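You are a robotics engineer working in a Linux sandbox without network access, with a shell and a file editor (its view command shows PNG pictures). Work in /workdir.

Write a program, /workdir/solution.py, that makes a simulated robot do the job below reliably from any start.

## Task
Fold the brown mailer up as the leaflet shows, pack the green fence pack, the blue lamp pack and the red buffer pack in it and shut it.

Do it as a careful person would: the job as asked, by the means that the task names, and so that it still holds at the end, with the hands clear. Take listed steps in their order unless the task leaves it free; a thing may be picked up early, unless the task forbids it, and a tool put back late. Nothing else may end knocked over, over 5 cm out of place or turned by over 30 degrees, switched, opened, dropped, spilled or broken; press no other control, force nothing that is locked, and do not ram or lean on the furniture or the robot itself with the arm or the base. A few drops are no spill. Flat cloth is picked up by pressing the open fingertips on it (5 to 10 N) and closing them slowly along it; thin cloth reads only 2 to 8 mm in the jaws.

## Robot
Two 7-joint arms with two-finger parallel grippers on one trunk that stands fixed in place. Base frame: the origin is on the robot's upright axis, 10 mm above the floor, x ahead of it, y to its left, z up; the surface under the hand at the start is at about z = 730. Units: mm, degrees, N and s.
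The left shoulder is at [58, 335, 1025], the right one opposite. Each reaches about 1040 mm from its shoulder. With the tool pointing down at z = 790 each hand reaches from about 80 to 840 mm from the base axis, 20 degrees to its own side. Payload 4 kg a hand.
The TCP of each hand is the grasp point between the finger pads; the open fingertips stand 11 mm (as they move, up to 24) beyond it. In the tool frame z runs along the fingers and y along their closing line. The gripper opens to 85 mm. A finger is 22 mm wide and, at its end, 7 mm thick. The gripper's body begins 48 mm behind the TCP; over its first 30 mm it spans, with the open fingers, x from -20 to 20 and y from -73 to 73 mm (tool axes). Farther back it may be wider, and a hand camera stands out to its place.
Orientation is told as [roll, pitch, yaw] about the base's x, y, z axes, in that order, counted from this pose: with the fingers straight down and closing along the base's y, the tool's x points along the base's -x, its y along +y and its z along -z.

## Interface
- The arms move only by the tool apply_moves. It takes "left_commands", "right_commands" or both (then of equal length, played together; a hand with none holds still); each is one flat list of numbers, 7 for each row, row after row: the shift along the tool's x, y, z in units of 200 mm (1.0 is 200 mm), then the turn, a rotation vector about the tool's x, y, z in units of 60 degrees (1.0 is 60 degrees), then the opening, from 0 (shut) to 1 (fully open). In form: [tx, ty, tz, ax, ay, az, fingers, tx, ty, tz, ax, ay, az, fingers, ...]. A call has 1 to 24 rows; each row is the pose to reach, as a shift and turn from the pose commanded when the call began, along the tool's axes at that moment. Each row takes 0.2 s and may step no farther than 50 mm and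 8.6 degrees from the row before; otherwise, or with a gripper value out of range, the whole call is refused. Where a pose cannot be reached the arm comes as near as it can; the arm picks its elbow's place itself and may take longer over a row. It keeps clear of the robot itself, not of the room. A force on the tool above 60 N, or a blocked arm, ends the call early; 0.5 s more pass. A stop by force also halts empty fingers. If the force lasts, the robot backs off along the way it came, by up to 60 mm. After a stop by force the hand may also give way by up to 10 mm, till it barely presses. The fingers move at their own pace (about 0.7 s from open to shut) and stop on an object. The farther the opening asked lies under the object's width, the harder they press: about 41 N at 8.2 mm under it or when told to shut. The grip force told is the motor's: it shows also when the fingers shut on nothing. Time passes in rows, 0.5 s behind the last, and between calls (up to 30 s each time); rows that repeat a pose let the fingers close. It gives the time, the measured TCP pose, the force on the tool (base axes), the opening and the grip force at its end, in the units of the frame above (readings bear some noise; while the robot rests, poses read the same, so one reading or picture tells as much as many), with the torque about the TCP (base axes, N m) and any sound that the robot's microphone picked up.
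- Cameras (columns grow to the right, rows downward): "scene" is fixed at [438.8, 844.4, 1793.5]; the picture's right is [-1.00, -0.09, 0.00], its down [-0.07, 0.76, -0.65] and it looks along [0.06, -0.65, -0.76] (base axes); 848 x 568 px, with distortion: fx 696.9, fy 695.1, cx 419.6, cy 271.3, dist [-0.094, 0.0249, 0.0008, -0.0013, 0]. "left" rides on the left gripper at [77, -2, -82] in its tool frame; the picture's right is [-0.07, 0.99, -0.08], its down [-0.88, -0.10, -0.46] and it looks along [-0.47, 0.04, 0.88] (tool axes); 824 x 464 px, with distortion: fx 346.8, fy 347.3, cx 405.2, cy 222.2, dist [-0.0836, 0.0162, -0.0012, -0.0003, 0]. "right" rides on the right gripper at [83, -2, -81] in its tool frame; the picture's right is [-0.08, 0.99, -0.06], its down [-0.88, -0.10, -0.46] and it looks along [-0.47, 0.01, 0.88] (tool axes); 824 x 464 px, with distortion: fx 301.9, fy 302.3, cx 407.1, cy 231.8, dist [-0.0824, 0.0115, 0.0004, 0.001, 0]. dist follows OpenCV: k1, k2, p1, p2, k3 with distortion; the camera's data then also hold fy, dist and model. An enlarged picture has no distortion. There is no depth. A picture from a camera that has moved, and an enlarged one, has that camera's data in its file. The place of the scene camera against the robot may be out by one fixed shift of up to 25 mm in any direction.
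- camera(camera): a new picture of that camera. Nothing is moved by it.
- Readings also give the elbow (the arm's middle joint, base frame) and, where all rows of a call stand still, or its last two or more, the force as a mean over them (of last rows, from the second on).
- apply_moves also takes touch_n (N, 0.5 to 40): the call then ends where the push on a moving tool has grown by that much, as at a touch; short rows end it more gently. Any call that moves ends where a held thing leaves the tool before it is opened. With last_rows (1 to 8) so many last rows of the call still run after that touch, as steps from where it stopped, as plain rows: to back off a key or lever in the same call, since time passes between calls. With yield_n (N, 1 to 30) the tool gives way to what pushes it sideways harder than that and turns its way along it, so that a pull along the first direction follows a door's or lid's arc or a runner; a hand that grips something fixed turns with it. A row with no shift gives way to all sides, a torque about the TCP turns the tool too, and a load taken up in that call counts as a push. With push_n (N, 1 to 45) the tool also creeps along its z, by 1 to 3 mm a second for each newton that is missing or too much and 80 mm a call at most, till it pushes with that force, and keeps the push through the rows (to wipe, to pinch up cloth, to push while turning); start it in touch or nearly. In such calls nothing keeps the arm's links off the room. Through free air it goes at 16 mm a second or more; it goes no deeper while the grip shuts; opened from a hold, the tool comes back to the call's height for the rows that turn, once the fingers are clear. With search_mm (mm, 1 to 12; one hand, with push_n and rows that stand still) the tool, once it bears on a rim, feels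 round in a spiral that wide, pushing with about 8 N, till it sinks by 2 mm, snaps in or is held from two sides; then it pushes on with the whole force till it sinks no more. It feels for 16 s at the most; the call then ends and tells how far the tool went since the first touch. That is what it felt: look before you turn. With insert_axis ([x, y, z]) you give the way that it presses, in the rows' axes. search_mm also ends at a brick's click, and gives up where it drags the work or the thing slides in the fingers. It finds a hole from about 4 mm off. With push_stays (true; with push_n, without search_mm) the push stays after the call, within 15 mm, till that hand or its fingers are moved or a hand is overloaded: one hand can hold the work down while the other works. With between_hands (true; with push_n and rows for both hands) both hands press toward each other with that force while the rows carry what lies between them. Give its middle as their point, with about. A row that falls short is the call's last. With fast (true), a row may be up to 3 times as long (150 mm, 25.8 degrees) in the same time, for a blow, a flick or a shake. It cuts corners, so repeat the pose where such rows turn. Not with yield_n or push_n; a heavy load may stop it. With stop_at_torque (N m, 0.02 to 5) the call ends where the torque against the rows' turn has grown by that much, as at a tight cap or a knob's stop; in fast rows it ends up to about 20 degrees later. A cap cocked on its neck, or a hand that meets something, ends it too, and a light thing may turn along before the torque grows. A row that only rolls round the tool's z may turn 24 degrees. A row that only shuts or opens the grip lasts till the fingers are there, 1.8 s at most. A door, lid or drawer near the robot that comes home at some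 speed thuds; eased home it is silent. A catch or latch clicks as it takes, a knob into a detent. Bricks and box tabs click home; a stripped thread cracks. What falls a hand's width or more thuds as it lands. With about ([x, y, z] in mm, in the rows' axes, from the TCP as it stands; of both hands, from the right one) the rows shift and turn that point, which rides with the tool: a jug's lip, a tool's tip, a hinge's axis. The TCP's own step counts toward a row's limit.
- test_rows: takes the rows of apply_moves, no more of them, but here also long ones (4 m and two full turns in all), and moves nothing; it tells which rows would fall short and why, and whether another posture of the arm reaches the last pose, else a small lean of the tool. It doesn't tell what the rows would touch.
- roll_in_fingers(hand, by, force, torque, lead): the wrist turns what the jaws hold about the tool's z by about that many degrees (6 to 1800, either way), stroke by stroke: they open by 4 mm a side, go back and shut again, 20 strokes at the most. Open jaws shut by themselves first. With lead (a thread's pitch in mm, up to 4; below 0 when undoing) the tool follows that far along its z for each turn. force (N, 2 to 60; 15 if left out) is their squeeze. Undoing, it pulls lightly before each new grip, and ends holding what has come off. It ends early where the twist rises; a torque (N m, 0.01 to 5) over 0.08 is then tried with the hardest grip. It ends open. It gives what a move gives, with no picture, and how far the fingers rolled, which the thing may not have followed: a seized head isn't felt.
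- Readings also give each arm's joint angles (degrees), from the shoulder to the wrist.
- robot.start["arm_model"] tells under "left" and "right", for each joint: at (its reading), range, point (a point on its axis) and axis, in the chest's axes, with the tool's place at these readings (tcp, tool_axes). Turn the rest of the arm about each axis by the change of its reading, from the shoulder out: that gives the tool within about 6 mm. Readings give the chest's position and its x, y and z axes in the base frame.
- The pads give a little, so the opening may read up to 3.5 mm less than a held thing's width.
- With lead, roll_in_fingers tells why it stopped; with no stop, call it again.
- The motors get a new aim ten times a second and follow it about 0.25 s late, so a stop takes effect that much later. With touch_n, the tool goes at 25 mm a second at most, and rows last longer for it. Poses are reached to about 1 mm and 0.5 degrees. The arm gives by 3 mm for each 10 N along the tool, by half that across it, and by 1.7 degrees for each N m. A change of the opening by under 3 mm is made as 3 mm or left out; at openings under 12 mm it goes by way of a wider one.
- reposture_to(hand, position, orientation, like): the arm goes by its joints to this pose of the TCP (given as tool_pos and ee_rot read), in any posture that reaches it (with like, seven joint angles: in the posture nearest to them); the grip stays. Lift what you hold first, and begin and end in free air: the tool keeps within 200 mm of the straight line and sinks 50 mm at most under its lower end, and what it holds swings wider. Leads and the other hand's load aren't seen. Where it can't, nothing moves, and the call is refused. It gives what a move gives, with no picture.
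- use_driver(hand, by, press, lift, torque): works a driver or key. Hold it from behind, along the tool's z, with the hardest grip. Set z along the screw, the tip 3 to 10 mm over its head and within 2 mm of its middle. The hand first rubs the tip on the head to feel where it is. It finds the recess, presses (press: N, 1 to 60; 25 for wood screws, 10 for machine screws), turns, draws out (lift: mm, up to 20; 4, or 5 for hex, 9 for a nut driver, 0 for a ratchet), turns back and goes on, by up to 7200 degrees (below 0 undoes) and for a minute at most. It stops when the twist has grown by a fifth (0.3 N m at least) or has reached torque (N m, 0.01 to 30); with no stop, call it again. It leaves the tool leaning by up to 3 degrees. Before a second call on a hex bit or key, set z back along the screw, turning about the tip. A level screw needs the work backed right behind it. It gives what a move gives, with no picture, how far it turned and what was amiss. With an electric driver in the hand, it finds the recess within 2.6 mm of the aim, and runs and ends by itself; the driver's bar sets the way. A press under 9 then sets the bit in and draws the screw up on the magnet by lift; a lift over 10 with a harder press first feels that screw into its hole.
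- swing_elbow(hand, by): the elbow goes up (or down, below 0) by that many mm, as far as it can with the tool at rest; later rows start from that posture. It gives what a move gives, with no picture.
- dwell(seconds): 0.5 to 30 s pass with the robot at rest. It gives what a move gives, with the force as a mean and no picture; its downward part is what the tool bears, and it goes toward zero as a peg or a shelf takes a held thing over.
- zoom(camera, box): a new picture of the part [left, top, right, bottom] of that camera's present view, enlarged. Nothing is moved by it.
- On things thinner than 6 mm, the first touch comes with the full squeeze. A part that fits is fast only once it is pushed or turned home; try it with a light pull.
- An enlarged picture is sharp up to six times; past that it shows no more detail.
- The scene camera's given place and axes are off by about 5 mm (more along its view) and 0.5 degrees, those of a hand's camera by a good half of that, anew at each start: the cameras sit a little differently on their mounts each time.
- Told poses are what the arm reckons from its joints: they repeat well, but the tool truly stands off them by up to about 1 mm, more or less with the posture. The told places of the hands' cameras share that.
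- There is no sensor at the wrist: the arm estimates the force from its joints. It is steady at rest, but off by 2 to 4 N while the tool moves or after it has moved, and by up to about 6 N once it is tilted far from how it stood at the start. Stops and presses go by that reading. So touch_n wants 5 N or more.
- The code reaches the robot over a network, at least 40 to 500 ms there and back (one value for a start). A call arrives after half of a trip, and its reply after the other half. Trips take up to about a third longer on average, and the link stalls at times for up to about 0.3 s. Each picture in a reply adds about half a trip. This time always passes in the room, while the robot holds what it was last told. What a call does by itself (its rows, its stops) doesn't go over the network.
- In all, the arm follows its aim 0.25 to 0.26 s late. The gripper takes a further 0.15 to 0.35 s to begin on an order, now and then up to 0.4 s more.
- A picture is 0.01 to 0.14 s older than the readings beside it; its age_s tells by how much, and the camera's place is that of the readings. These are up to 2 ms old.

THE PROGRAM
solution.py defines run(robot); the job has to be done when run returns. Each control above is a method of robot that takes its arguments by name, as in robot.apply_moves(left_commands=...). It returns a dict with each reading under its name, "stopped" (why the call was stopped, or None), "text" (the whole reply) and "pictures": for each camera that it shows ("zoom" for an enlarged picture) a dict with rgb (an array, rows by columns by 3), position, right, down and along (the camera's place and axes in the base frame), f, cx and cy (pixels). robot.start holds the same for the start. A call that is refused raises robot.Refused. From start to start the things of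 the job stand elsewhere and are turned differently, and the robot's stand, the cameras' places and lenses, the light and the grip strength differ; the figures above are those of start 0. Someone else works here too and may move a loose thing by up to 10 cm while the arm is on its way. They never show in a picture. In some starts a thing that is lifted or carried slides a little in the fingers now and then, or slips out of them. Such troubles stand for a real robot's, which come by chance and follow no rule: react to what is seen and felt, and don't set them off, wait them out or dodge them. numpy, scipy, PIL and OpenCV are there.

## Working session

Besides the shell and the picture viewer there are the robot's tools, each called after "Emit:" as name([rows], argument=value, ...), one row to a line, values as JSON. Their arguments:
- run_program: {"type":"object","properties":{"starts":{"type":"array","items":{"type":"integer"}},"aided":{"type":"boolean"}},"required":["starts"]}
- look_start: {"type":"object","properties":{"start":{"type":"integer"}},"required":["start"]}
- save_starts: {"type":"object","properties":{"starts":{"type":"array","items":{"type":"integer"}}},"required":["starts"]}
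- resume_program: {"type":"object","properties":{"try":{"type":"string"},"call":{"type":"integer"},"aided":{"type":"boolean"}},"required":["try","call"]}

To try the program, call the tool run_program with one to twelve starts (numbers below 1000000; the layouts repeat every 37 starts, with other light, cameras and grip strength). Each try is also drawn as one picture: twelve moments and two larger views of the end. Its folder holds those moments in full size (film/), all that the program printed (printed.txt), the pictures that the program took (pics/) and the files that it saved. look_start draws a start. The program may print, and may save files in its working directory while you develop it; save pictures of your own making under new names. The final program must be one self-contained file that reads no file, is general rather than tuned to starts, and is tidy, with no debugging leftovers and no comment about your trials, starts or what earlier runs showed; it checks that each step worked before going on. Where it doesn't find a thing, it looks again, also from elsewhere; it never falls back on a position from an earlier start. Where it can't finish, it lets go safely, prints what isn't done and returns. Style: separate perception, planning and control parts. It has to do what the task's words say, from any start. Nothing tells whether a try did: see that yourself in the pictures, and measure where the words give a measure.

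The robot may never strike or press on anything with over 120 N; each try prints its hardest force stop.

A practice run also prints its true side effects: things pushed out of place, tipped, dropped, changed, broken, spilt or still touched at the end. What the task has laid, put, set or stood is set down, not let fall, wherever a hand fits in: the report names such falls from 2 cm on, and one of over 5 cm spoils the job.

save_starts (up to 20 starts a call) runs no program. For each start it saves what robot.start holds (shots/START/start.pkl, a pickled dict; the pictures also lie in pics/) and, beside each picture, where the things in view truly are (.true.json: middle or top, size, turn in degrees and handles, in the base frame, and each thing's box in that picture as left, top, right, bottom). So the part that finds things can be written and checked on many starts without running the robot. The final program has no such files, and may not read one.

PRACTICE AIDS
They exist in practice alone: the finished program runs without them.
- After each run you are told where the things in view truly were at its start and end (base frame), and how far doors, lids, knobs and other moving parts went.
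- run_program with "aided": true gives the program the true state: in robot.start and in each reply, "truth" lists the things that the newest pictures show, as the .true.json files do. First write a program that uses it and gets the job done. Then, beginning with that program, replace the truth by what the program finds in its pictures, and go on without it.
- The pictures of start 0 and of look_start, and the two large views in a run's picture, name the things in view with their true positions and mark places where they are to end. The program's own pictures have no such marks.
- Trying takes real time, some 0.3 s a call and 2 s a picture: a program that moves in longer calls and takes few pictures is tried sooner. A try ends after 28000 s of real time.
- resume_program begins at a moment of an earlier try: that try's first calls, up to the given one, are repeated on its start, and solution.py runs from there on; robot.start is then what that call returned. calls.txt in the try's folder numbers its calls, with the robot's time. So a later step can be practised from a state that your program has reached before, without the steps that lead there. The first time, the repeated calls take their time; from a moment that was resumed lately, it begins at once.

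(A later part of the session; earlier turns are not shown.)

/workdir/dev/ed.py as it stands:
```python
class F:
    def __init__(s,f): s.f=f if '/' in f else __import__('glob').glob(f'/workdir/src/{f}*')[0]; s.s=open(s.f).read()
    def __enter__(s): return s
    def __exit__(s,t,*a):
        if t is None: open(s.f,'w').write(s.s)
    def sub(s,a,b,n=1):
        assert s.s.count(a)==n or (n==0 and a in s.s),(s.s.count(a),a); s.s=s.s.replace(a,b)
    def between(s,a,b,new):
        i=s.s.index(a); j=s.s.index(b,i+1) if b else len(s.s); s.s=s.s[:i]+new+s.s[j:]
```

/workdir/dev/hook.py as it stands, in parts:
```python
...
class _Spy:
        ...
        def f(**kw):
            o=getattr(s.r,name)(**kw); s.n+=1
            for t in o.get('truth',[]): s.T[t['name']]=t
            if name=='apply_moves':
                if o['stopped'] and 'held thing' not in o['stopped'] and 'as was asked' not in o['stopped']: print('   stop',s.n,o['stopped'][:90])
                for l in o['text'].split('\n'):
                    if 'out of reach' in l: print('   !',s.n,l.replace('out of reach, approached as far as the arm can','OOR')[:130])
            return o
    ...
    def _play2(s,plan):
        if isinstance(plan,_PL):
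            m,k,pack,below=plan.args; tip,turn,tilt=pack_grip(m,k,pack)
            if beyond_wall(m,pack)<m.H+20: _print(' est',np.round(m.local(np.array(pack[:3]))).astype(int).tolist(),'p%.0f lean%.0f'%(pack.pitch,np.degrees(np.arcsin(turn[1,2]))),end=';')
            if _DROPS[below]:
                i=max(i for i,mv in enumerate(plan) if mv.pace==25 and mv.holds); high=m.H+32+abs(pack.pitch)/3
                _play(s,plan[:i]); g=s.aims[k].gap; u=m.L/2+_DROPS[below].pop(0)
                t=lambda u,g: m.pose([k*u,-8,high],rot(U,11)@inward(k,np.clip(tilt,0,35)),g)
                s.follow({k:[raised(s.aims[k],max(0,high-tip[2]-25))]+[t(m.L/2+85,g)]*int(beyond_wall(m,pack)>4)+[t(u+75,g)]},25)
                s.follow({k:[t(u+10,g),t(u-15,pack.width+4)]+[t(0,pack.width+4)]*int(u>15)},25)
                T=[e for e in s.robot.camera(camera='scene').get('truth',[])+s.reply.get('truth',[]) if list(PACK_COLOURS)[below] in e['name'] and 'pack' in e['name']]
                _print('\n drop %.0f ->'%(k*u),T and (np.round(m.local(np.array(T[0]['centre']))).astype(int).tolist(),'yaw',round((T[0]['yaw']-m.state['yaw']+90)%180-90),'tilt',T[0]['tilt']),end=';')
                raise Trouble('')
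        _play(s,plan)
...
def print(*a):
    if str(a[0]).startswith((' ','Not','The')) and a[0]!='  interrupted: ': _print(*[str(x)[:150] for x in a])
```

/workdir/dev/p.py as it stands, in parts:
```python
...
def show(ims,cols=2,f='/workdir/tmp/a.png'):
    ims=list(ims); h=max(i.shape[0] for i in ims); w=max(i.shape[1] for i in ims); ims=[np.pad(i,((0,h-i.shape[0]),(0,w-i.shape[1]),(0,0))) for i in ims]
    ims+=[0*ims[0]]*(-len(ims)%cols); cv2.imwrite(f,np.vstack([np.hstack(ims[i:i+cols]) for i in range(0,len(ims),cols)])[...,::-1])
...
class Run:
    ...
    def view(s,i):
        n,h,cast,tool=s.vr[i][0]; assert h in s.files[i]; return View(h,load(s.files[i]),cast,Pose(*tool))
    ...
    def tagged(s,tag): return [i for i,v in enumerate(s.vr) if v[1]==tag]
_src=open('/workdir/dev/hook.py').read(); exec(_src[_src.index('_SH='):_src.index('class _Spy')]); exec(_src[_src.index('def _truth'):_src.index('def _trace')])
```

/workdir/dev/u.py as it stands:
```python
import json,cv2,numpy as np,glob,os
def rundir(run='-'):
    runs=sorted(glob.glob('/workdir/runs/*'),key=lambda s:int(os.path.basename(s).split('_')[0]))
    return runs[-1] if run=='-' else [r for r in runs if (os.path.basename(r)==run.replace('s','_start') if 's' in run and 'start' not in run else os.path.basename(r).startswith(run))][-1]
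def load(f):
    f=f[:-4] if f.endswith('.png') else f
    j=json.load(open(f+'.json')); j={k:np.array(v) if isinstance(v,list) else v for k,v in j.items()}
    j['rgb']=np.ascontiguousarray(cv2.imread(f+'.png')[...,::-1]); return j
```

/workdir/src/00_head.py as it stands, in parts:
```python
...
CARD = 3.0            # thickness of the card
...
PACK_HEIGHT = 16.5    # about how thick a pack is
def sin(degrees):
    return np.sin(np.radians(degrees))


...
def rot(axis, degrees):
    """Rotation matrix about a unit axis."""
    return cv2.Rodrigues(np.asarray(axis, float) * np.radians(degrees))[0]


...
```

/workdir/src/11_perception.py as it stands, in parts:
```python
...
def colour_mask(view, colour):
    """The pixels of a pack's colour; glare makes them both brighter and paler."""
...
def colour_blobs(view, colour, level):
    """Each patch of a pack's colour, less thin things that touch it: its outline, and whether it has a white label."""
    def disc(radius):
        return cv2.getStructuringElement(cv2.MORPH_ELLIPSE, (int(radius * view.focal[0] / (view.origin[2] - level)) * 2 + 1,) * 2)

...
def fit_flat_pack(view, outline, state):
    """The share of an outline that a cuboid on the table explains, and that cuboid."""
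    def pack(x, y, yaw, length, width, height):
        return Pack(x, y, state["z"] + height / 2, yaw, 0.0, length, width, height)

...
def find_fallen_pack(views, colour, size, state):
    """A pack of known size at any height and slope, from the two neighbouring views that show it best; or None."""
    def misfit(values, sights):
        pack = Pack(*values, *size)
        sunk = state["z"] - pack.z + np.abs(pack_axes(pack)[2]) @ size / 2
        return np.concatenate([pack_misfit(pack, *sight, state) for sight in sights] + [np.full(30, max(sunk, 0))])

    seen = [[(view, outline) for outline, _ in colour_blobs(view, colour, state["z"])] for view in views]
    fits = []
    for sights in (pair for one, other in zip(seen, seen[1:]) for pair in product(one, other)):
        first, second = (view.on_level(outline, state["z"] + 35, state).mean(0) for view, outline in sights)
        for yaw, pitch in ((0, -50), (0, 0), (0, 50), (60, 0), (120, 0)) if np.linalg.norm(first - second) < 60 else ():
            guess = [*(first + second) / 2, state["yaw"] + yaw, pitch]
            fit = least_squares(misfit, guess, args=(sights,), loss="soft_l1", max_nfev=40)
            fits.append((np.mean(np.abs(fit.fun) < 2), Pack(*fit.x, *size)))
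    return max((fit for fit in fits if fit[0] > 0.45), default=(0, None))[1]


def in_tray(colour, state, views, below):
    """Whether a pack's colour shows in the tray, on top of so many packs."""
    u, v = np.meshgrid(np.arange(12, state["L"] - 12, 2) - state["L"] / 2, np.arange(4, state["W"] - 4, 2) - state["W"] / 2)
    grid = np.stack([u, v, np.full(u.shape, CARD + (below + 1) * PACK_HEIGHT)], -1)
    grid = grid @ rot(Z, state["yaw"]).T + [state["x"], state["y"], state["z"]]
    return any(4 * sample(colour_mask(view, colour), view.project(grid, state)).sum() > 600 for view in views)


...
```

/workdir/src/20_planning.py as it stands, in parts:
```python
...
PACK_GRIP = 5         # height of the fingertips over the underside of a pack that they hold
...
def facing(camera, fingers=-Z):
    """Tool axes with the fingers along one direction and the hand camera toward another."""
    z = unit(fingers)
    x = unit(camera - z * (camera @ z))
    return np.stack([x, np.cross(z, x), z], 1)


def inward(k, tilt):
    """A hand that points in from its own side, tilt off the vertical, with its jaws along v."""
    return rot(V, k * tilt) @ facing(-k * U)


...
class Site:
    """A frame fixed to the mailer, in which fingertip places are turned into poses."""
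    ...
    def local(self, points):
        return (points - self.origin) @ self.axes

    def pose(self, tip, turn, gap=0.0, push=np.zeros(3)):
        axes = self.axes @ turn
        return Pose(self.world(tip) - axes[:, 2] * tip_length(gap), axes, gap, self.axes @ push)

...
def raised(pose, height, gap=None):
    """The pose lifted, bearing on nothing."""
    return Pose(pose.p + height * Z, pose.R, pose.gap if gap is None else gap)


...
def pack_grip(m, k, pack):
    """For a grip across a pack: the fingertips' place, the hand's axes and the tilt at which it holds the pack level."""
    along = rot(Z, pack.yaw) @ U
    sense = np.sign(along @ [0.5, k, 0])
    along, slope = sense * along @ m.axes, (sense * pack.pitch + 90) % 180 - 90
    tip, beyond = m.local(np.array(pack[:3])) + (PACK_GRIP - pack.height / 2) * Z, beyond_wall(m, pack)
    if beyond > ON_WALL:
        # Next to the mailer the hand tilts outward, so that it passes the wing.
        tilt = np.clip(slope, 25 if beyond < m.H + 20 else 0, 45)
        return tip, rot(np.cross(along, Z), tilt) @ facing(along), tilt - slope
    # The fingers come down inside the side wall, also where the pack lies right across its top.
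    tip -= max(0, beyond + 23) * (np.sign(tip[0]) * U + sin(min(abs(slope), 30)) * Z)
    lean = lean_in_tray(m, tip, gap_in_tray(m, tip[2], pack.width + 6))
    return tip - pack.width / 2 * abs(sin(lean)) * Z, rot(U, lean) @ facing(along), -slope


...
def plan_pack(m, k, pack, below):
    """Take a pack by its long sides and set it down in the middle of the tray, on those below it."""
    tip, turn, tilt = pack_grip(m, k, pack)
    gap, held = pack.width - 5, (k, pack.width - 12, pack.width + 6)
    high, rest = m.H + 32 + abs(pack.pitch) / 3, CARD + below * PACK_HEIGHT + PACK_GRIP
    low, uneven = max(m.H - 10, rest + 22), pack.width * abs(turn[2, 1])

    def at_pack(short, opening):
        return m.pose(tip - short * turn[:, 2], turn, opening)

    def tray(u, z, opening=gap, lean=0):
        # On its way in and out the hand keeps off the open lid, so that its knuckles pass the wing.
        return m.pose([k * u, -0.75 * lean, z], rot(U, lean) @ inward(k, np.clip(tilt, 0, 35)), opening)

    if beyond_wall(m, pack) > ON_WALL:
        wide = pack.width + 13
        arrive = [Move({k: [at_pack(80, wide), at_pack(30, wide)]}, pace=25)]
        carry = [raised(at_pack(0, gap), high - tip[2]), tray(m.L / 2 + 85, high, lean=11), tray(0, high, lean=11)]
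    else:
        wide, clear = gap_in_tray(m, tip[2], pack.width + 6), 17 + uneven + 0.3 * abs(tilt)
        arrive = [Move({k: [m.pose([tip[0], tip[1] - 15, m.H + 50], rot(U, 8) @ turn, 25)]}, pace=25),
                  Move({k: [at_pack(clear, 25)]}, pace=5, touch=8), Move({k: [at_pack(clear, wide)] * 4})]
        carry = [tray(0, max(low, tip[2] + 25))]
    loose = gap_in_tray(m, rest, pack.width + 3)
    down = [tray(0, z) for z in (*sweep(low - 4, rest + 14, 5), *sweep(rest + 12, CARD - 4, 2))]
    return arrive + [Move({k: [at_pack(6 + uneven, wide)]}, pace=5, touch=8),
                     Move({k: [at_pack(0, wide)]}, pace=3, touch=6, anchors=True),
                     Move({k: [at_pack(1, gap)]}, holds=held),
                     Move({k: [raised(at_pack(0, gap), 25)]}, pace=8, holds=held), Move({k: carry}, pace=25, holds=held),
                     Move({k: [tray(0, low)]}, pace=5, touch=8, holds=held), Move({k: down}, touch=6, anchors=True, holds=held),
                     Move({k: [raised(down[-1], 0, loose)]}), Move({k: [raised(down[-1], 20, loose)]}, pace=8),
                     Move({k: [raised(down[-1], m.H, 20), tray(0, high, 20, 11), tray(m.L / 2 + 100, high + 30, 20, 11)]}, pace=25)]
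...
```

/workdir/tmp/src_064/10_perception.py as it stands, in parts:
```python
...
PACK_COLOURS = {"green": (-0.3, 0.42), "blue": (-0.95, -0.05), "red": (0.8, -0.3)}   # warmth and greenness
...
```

```bash
cd /workdir && dev/t 071s4 14 | cut -c1-120 | tail -18; cat > /tmp/v.py <<'E'
exec(open('/workdir/dev/p.py').read())
R=Run('070s3'); ims=[]
for end in (391,428):
    i=R.idx[end]; ims+=[cv2.resize(R.view(j).rgb.astype(np.uint8)[:400,180:700],None,fx=.8,fy=.8) for j in (i-4,i-3,i-2)]
show(ims,3)
E
python3 /tmp/v.py
```

```text
451 
454  R[205,-18,185]g84.9f[1,-1,-1]
455  R[-3,-18,117]g24.8f[1,1,-1]
456  R[-2,-5,57]g24.8f[2,-1,1]
457  R[-2,-5,56]g60.7f[2,-1,1]
458  R[-2,-4,45]g60.7f[1,0,1]
459  R[-2,-3,36]g60.7f[1,-1,2]
460  R[-1,-3,37]g48.1/13f[1,-1,0]
461  R[-1,-3,37]g47.6/26f[1,-1,0]
462  R[-2,-3,62]g47.6/26f[0,0,-4]
463  R[0,-1,63]g47.6/27f[1,0,-1]
464  R[0,0,63]g47.6/27f[1,1,-1]
465  R[0,0,39]g47.6/26f[1,0,1]
466  R[0,0,40]g57.3f[2,-1,0] lid=-1
467  R[0,0,60]g57.3f[2,-1,-2]
468  R[205,-9,169]g20.5f[-1,0,0]
469  R[97,-28,185]g85.0f[2,1,-1]
471 
```

View /workdir/tmp/a.png

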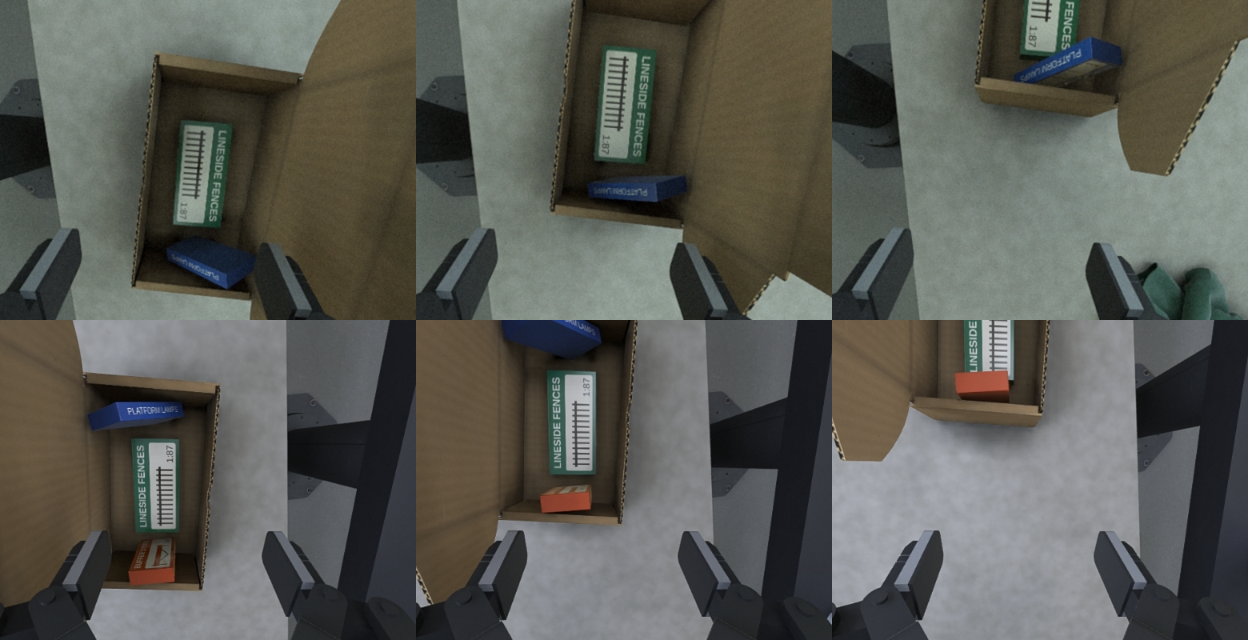

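```bash
cd /workdir && cat > /tmp/e.py <<'E'
import sys; sys.path.insert(0,'/workdir/dev')
from ed import F
with F('11') as f:
    f.sub("""        for yaw, pitch in ((0, -50), (0, 0), (0, 50), (60, 0), (120, 0)) if np.linalg.norm(first - second) < 60 else ():
""","""        if np.linalg.norm(first - second) > 60:
            continue
        for yaw, pitch in ((0, -45), (0, 0), (0, 45), (0, 90), (60, 0), (120, 0)):
""")
with F('20') as f:
    f.sub("rot(U, lean) @ facing(along), -slope\n","rot(U, lean) @ facing(along), (60 - slope) % 180 - 60\n")
    f.sub("""    high, rest = m.H + 32 + abs(pack.pitch) / 3, CARD + below * PACK_HEIGHT + PACK_GRIP
""","""    tilt, hang = np.clip(level, 0, 35), pack.length / 2 * abs(sin(level - np.clip(level, 0, 35)))
    high, rest = m.H + 32 + hang, CARD + below * PACK_HEIGHT + PACK_GRIP + hang
""")
    f.sub("    tip, turn, tilt = pack_grip(m, k, pack)\n","    tip, turn, level = pack_grip(m, k, pack)\n")
    f.sub("m.pose([k * u, -0.75 * lean, z], rot(U, lean) @ inward(k, np.clip(tilt, 0, 35)), opening)","m.pose([k * (u - tilt / 3), -0.75 * lean, z], rot(U, lean) @ inward(k, tilt), opening)")
    f.sub("0.3 * abs(tilt)","0.35 * abs(level)")
    f.sub("        carry = [tray(0, max(low, tip[2] + 25))]\n","        carry = [raised(at_pack(0, gap), 25 + 10 * below), tray(0, max(low, tip[2] + 25))]\n")
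with F('/workdir/dev/hook.py') as f:
    f.sub("high=m.H+32+abs(pack.pitch)/3","high=m.H+32+pack.length/2*abs(sin(tilt-np.clip(tilt,0,35)))")
E
python3 /tmp/e.py; cat > /tmp/v.py <<'E'
exec(open('/workdir/dev/p.py').read())
R=Run('070s3')
for end,c,size in ((391,'blue',(89,45,16)),(428,'red',(83,47,16.5))):
    i=R.idx[end]; st=[o for o in R.obs if o[3] and o[3][-1][0]<=end][-1][5]; t=time.time()
    p=find_fallen_pack([R.view(j) for j in (i-4,i-3,i-2)],c,size,st); print(p and (Site(st).local(np.array(p[:3])),p.yaw,p.pitch),time.time()-t)
E
python3 /tmp/v.py; dev/mk from=064s3:12,064s8:12 scene=0 drops=-40/-10/-8
```

```text
(array([79.9, 21. , 44.9]), np.float64(-75.16036923435972), np.float64(95.31244448903816)) 1.3136613368988037
None 0.2421278953552246
064_start3 call 280
064_start8 call 247
```

```bash
cd /workdir && cat > /tmp/v.py <<'E'
exec(open('/workdir/dev/p.py').read())
R=Run('070s3'); i=R.idx[428]; st=R.obs[-1][5]; ims=[]
for j in (i-4,i-3,i-2):
    v=R.view(j); I=v.rgb.astype(np.uint8).copy(); M=colour_mask(v,'red'); I[M>0]=I[M>0]//2+[0,127,0]; b=colour_blobs(v,'red',st['z']); print([(len(o),l) for o,l in b])
    for o,l in b: I[o[:,1],o[:,0]]=[255,255,0]
    ims.append(I[:400,250:560])
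show(ims,3)
E
python3 /tmp/v.py
```

```text
[]
[]
[(170, np.False_), (222, np.True_)]
```

View /workdir/tmp/a.png

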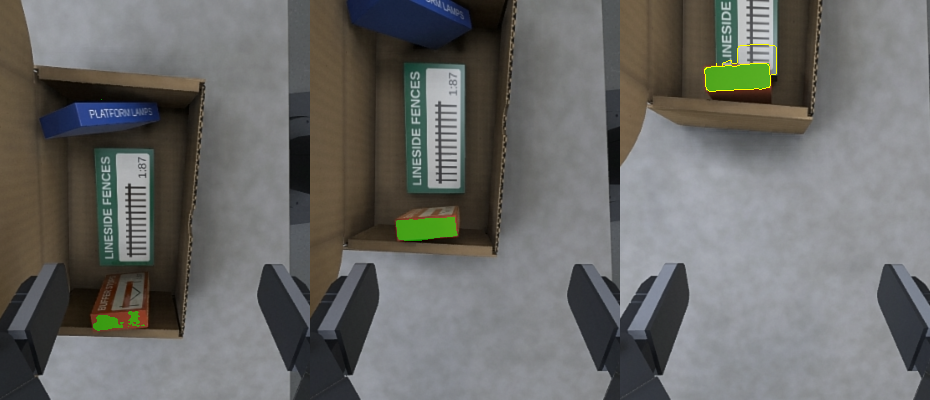

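```bash
cd /workdir && cat > /tmp/v.py <<'E'
exec(open('/workdir/dev/p.py').read())
np.set_printoptions(precision=2)
R=Run('070s3'); i=R.idx[428]; v=R.view(i-4)
for n,(x,y) in dict(end=(368,321),face=(353,300),edge=(395,295),floor=(330,260),wall=(345,332),wall2=(315,300),lid=(280,200),front=(425,250)).items(): print(n,v.rgb[y,x],np.array([v.warm[y,x],v.green[y,x]]))
ims=[]
S=[(R,j) for j in (i-4,i-3,i-2)]
for r in ('071s4','064s8','064s9','064s10','064s11','063s0','063s5','063s6'):
    Q=Run(r); S.append((Q,Q.tagged('14a')[-3]))
for Q,j in S:
    v=Q.view(j); sel=(v.card>.9)&(v.warm>.4); ratio=v.green/np.maximum(v.warm,.1); print(np.percentile(ratio[sel],[.5,50,99.5]),np.percentile(v.warm[sel],[50,99.5]))
    I=np.clip((-ratio+.15)*600,0,255)*(v.warm>.4); ims.append(np.repeat(I[:380,280:480,None],3,2).astype(np.uint8))
show(ims,6)
E
python3 /tmp/v.py
```

```text
end [124.  57.  38.] [ 1.17 -0.18]
face [61. 39. 26.] [ 0.58 -0.01]
edge [78. 50. 37.] [ 0.74 -0.05]
floor [61. 54. 41.] [0.4  0.06]
wall [86. 60. 45.] [ 0.68 -0.03]
wall2 [40. 39. 39.] [0.06 0.02]
lid [95. 80. 58.] [0.5  0.07]
front [44. 37. 30.] [0.39 0.03]
[-0.09  0.13  0.17] [0.48 1.16]
[0.01 0.13 0.16] [0.48 0.81]
[-0.13  0.11  0.15] [0.46 1.07]
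[-0.06  0.02  0.08] [0.43 0.61]
[-0.05  0.06  0.14] [0.53 0.73]
[-0.04  0.02  0.08] [0.44 0.6 ]
[0.02 0.09 0.17] [0.44 0.63]
[-0.18  0.03  0.14] [0.42 0.76]
[0.03 0.1  0.17] [0.49 0.62]
[-0.1   0.05  0.11] [0.42 0.8 ]
[-0.05  0.02  0.09] [0.41 0.72]
```

View /workdir/tmp/a.png

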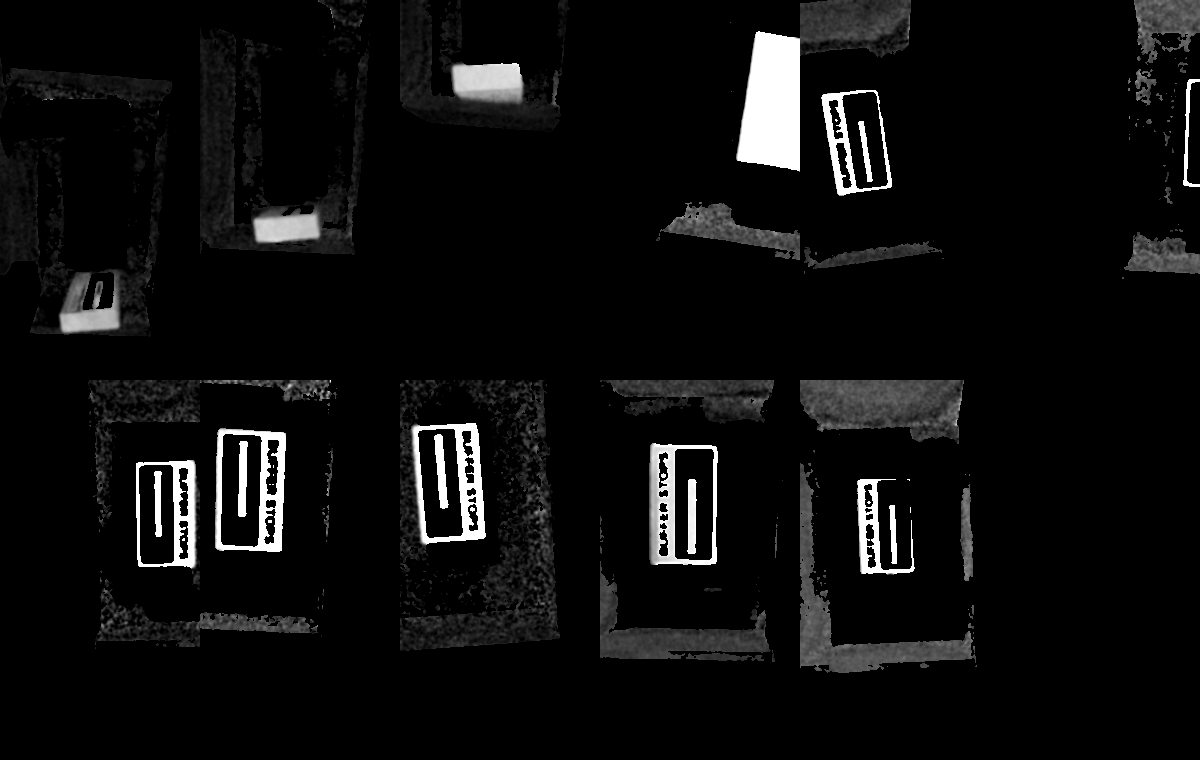

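```bash
cd /workdir && cat > /tmp/e.py <<'E'
import sys; sys.path.insert(0,'/workdir/dev')
from ed import F
with F('10') as f:
    f.sub('Edges = namedtuple','Blob = namedtuple("Blob", "outline labelled plain")\nEdges = namedtuple')
with F('11') as f:
    f.sub("""    return ((along * glare > 0.33) & (np.abs(across) < 0.45 * along) & (view.card < 0.5)).astype(np.uint8)
""","""    card = view.card > 0.9
    card_hue = np.clip(np.median(np.r_[view.green[card] / view.warm[card], np.zeros(1000)]), 0.04, 0.15)
    unlike_card = np.abs(view.green - card_hue * view.warm) > 0.04 + 0.12 * view.warm
    return ((along * glare > 0.33) & (np.abs(across) < 0.45 * along) & unlike_card).astype(np.uint8)
""")
    f.sub("def colour_blobs(view, colour, level):","def colour_blobs(view, colour, level, thinnest):")
    f.sub('''"""Each patch of a pack's colour, less thin things that touch it: its outline, and whether it has a white label."""''',
          '''"""The patches of a pack's colour, without the thinner things that touch them."""''')
    f.sub("""        plain = len(rim) > 0.96 * inside.sum()
        return (outline[:, 0], labelled) if labelled or plain else None
""","""        return Blob(outline[:, 0], labelled, plain=len(rim) > 0.96 * inside.sum())
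""")
    f.sub("disc(12)","disc(thinnest / 2)")
    f.sub("""    fits = [(*fit_flat_pack(view, outline, state), labelled)
            for view in views for outline, labelled in colour_blobs(view, colour, state["z"])]
""","""    fits = [(*fit_flat_pack(view, blob.outline, state), blob.labelled) for view in views
            for blob in colour_blobs(view, colour, state["z"], 24) if blob.labelled or blob.plain]
""")
    f.sub("""[[(view, outline) for outline, _ in colour_blobs(view, colour, state["z"])] for view in views]""","""[[(view, blob.outline) for blob in colour_blobs(view, colour, state["z"], 12)] for view in views]""")
E
python3 /tmp/e.py; cat > dev/tfall.py <<'E'
exec(open('/workdir/dev/p.py').read())
for r in sys.argv[1:]:
    R=Run(r)
    for o in R.obs:
        if not o[3] or int(o[0][:-1]) not in (12,13,14): continue
        i=R.idx[o[3][0][0]]; st=o[5]; c=list(PACK_COLOURS)[int(o[0][:-1])-12]; T=[e for j in (i-3,i-2,i-1) for n,e in R.vr[j][2].items() if n.startswith(c) and n.endswith('pack')]
        if len({R.vr[j][0][1] for j in (i-3,i-2,i-1)})>1:
            v=[R.view(i-1)]; print(r,o[0],'in_tray',[int(in_tray(x,st,v,int(o[0][:-1])-12)) for x in PACK_COLOURS]); continue
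        T=T[-1]; t=time.time(); p=find_fallen_pack([R.view(j) for j in (i-3,i-2,i-1)],c,T['size'],st)
        print(r,o[0],T['tilt'],p and np.r_[np.array(p[:3])-T['centre'],(p.yaw-T['yaw']+90)%180-90,p.pitch],round(time.time()-t,1))
E
python3 dev/tfall.py 070s3 071s4 069s4 064s8 064s11 064s10;  timeout 400 python3 dev/tpack.py 2>&1 | tail -30 | cut -c1-300
```

```text
070s3 12a 57 [  0.5   0.9  -0.3  -1.8 120.9] 1.7
070s3 12a in_tray [1, 0, 0]
070s3 13a 11 [ 58.1  20.  -97.3  43.5  -4. ] 1.6
070s3 13a 132 [ -0.1  -1.7   2.6   0.3 -50.4] 1.8
070s3 13a 89 None 2.0
070s3 13a in_tray [1, 1, 0]
070s3 14a 90 [ -0.9   7.7   1.  -82.   78.1] 1.7
070s3 14a in_tray [1, 1, 1]
071s4 12a 64 [  1.5   3.5  -3.1   0.3 -69.4] 2.1
071s4 12a in_tray [1, 0, 0]
071s4 13a 180 [ 0.7 -0.7  3.  -0.6 -3.6] 1.5
071s4 13a 180 [ 0.8 -0.5  1.1 -0.1  1.4] 1.8
071s4 13a 130 [  1.6   0.3  -3.5   0.4 -49.8] 1.6
071s4 13a in_tray [0, 1, 0]
071s4 14a 144 [ -0.4  -4.    8.8  -0.8 -22.4] 1.4
071s4 14a 152 [ 0.2 -0.4  1.8 -0.2 29.9] 1.3
071s4 14a 180 [ 0.7 -0.7  1.1 -0.3  1.2] 1.0
071s4 14a in_tray [0, 0, 1]
069s4 13a 40 [  1.9   0.6  -3.2  -0.4 -40.2] 1.5
069s4 13a in_tray [0, 1, 0]
064s8 12a in_tray [1, 0, 0]
064s8 13a 0 [ -59.6 -326.2  -21.2   -2.7    0.9] 1.0
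064s8 14a in_tray [0, 0, 1]
064s11 12a 0 [ -15.4 -236.1   -1.3   21.    -2.1] 2.0
064s11 13a in_tray [0, 1, 0]
064s11 14a in_tray [0, 0, 1]
064s10 12a in_tray [1, 0, 0]
064s10 13a in_tray [0, 1, 0]
064s10 14a 0 [-158.9 -445.7  -34.6  -41.9   -2.5] 0.8
FALSE 2l blue [ 562.9 -335.7  746.3   95.     0.    82.3   42.7   16.5] [565.0, -351.0, 746.0]
miss 37r red; FALSE 48l green [ 543.6 -172.1  747.3  103.1    0.    93.9   44.9   16.5] [554.0, -185.0, 748.0]
miss 050s10:4 green; miss 054s10:4 green; miss 064s10:4 green; FALSE 064s10:56 blue [496.4 -29.9 750.2  90.9   0.  105.9  53.6  16.5] [499.0, -12.0, 771.0]
FALSE 064s10:57 blue [497.9   3.4 750.2  91.2   0.  104.1  54.9  16.5] [499.0, -12.0, 771.0]
miss 064s8:36 red; miss 064s8:42 red; miss 064s8:48 red; FALSE 064s8:51 blue [490.2  43.7 740.9  92.3   0.  106.5  47.7  16.5] [492.0, 28.0, 763.0]
miss 067s3:32 green; FALSE 069s4:0 blue [515.   58.  752.7  85.    0.  116.6  55.   16.5] [505.0, 31.0, 799.0]
FALSE 070s3:16 blue [ 539.5 -143.6  751.9  131.5    0.    88.7   44.5   16.6] [481.0, -164.0, 852.0]
FALSE 070s3:35 green [493.5  55.  751.9  89.7   0.   83.2  52.   16.4] [494.0, 37.0, 756.0]
FALSE 071s4:5 green [504.1  38.2 752.7 179.1   0.   73.   36.   16.5] [490.0, 47.0, 802.0]
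FALSE 071s4:25 green [495.5 -40.4 752.7  88.7   0.  108.8  50.4  16.5] [495.0, -22.0, 756.0]

 623 views 583 whole 668 found 154 s
 [[ -8.  -13.2  -2.6 -31.4  -9.4]
 [ -3.1  -5.5  -0.6  -5.3  -2.5]
 [ -0.1  -0.1  -0.   -0.2   0.1]
 [  3.1   3.2   0.7   3.2   2.4]
 [  7.7   8.5   1.8  23.7  12.7]]
```

```bash
cd /workdir && dev/mk from=064s3:12 scene=0 drops=-40/-10/-8
```

```text
064_start3 call 280
```

Emit:
resume_program(try="064_start3", call=280, aided=true)

```text
start 3: the program ran to its end; ended at 1014 s after 223 calls; force stops 0; side effects: none; picture: runs/072_start3/film.png
truly, at the start (base frame, mm): brown mailer middle [484.0, 88.0, 746.0], turned -114.0 degrees; green fence pack middle [464.0, 444.0, 753.0], turned -73.0 degrees; brown mailer inside top [487.0, 87.0, 747.0], turned -114.0 degrees; blue lamp pack middle [439.0, -224.0, 752.0], turned -99.0 degrees; red buffer pack middle [326.0, 451.0, 753.0], turned -67.0 degrees; brown mailer left inner wall middle [575.0, 293.0, 746.0], turned to 0.0 degrees (shut 90.0, open 0.0); brown mailer left front ear middle [450.0, 247.0, 746.0], turned to -0.0 degrees (shut 90.0, open 0.0); brown mailer left wall top middle [559.0, 257.0, 746.0], turned to 0.0 degrees (shut 90.0, open 0.0); brown mailer left outer wall middle [543.0, 220.0, 746.0], turned to -0.0 degrees (shut 90.0, open 0.0); blue plug middle [520.0, 599.0, 751.0], turned 77.0 degrees; brown mailer right front ear middle [343.0, 8.0, 746.0], turned to -0.0 degrees (shut 90.0, open 0.0); brown mailer right outer wall middle [425.0, -44.0, 746.0], turned to -0.0 degrees (shut 90.0, open 0.0); brown mailer right wall top middle [408.0, -80.0, 746.0], turned to 0.0 degrees (shut 90.0, open 0.0); brown mailer right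 inner wall middle [392.0, -116.0, 746.0], turned to 0.0 degrees (shut 90.0, open 0.0); red plug middle [618.0, 596.0, 751.0], turned -165.0 degrees; yellow plug middle [526.0, 642.0, 751.0], turned 101.0 degrees
truly, at the end (base frame, mm): brown mailer left wall top middle [500.0, 132.0, 819.0], turned to 93.8 degrees (shut 90.0, open 0.0); brown mailer right wall top middle [508.0, -77.0, 819.0], turned to 92.7 degrees (shut 90.0, open 0.0); brown mailer left outer wall middle [500.0, 135.0, 783.0], turned to 89.7 degrees (shut 90.0, open 0.0); brown mailer left lid wing middle [502.0, 122.0, 789.0], turned to 92.8 degrees (shut 90.0, open 0.0); brown mailer right outer wall middle [508.0, -80.0, 783.0], turned to 89.6 degrees (shut 90.0, open 0.0); brown mailer left inner wall middle [500.0, 128.0, 783.0], turned to 85.7 degrees (shut 90.0, open 0.0); brown mailer right lid wing middle [509.0, -67.0, 789.0], turned to 93.2 degrees (shut 90.0, open 0.0); brown mailer right inner wall middle [508.0, -73.0, 783.0], turned to 86.7 degrees (shut 90.0, open 0.0); brown mailer lid middle [504.0, 27.0, 817.0], turned to 91.2 degrees (shut 90.0, open 0.0); brown mailer back wall middle [564.0, 30.0, 783.0], turned to 91.0 degrees (shut 90.0, open 0.0); brown mailer tuck flap middle [446.0, 25.0, 781.0], turned to 88.5 degrees (shut 90.0, open 0.0); brown mailer front wall middle [443.0, 25.0, 782.0], turned to 89.3 degrees (shut 90.0, open 0.0); green t-shirt middle [717.0, -353.0, 776.0], its own corners (two of the hem, then the upper outer ends) [[794.0, -338.0, 746.0], [724.0, -356.0, 745.0], [655.0, -261.0, 745.0], [781.0, -422.0, 745.0]], the middle of its top edge [631.0, -341.0, 749.0], 20% lying open; blue plug middle [520.0, 599.0, 751.0], turned 77.0 degrees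; red plug middle [618.0, 596.0, 751.0], turned -165.0 degrees
truly, parts that move: brown mailer left inner wall turns from 90 (shut) to 0 (open) degrees: 0 at the start, 0 to 85.8 on the way, 85.7 at the end; brown mailer left front ear turns from 90 (shut) to 0 (open) degrees: -0 at the start, -0 to 89.6 on the way, 89.6 at the end; brown mailer left wall top turns from 90 (shut) to 0 (open) degrees: 0 at the start, 0 to 94.8 on the way, 93.8 at the end; brown mailer left outer wall turns from 90 (shut) to 0 (open) degrees: -0 at the start, -0 to 89.8 on the way, 89.7 at the end; brown mailer right front ear turns from 90 (shut) to 0 (open) degrees: -0 at the start, -0 to 90 on the way, 89.5 at the end; brown mailer right outer wall turns from 90 (shut) to 0 (open) degrees: -0 at the start, -0 to 90.3 on the way, 89.6 at the end; brown mailer right wall top turns from 90 (shut) to 0 (open) degrees: 0 at the start, 0 to 94.2 on the way, 92.7 at the end; brown mailer right inner wall turns from 90 (shut) to 0 (open) degrees: 0 at the start, 0 to 87 on the way, 86.7 at the end

 drop -68 -> ([-59, -7, 49], 'yaw', 0, 'tilt', 42); 12a@307 ; est [-61, -6, 44] p-40 lean7; 12a@326 ;
 drop 98 -> ([85, -6, 63], 'yaw', 0, 'tilt', 63); 13a@351 ; est [84, -6, 63] p63 lean7; 13a@370 ;
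 drop -100 -> ([-66, -5, 40], 'yaw', 0, 'tilt', 132); 14a@403 ; est [-65, -4, 38] p49 lean2; 14a@423 ; 15a@446 lid~-2 tuck=60 ; 16a@462 lw=93 ; 17a@479 rw=93 ; 18a@503 lid=91(+6) tuck~90 ;The mailer is folded, packed and shut.
```

```bash
cd /workdir && rm -rf tmp/src_072 && cp -r src tmp/src_072 && dev/mk
```

```text
(no output)
```

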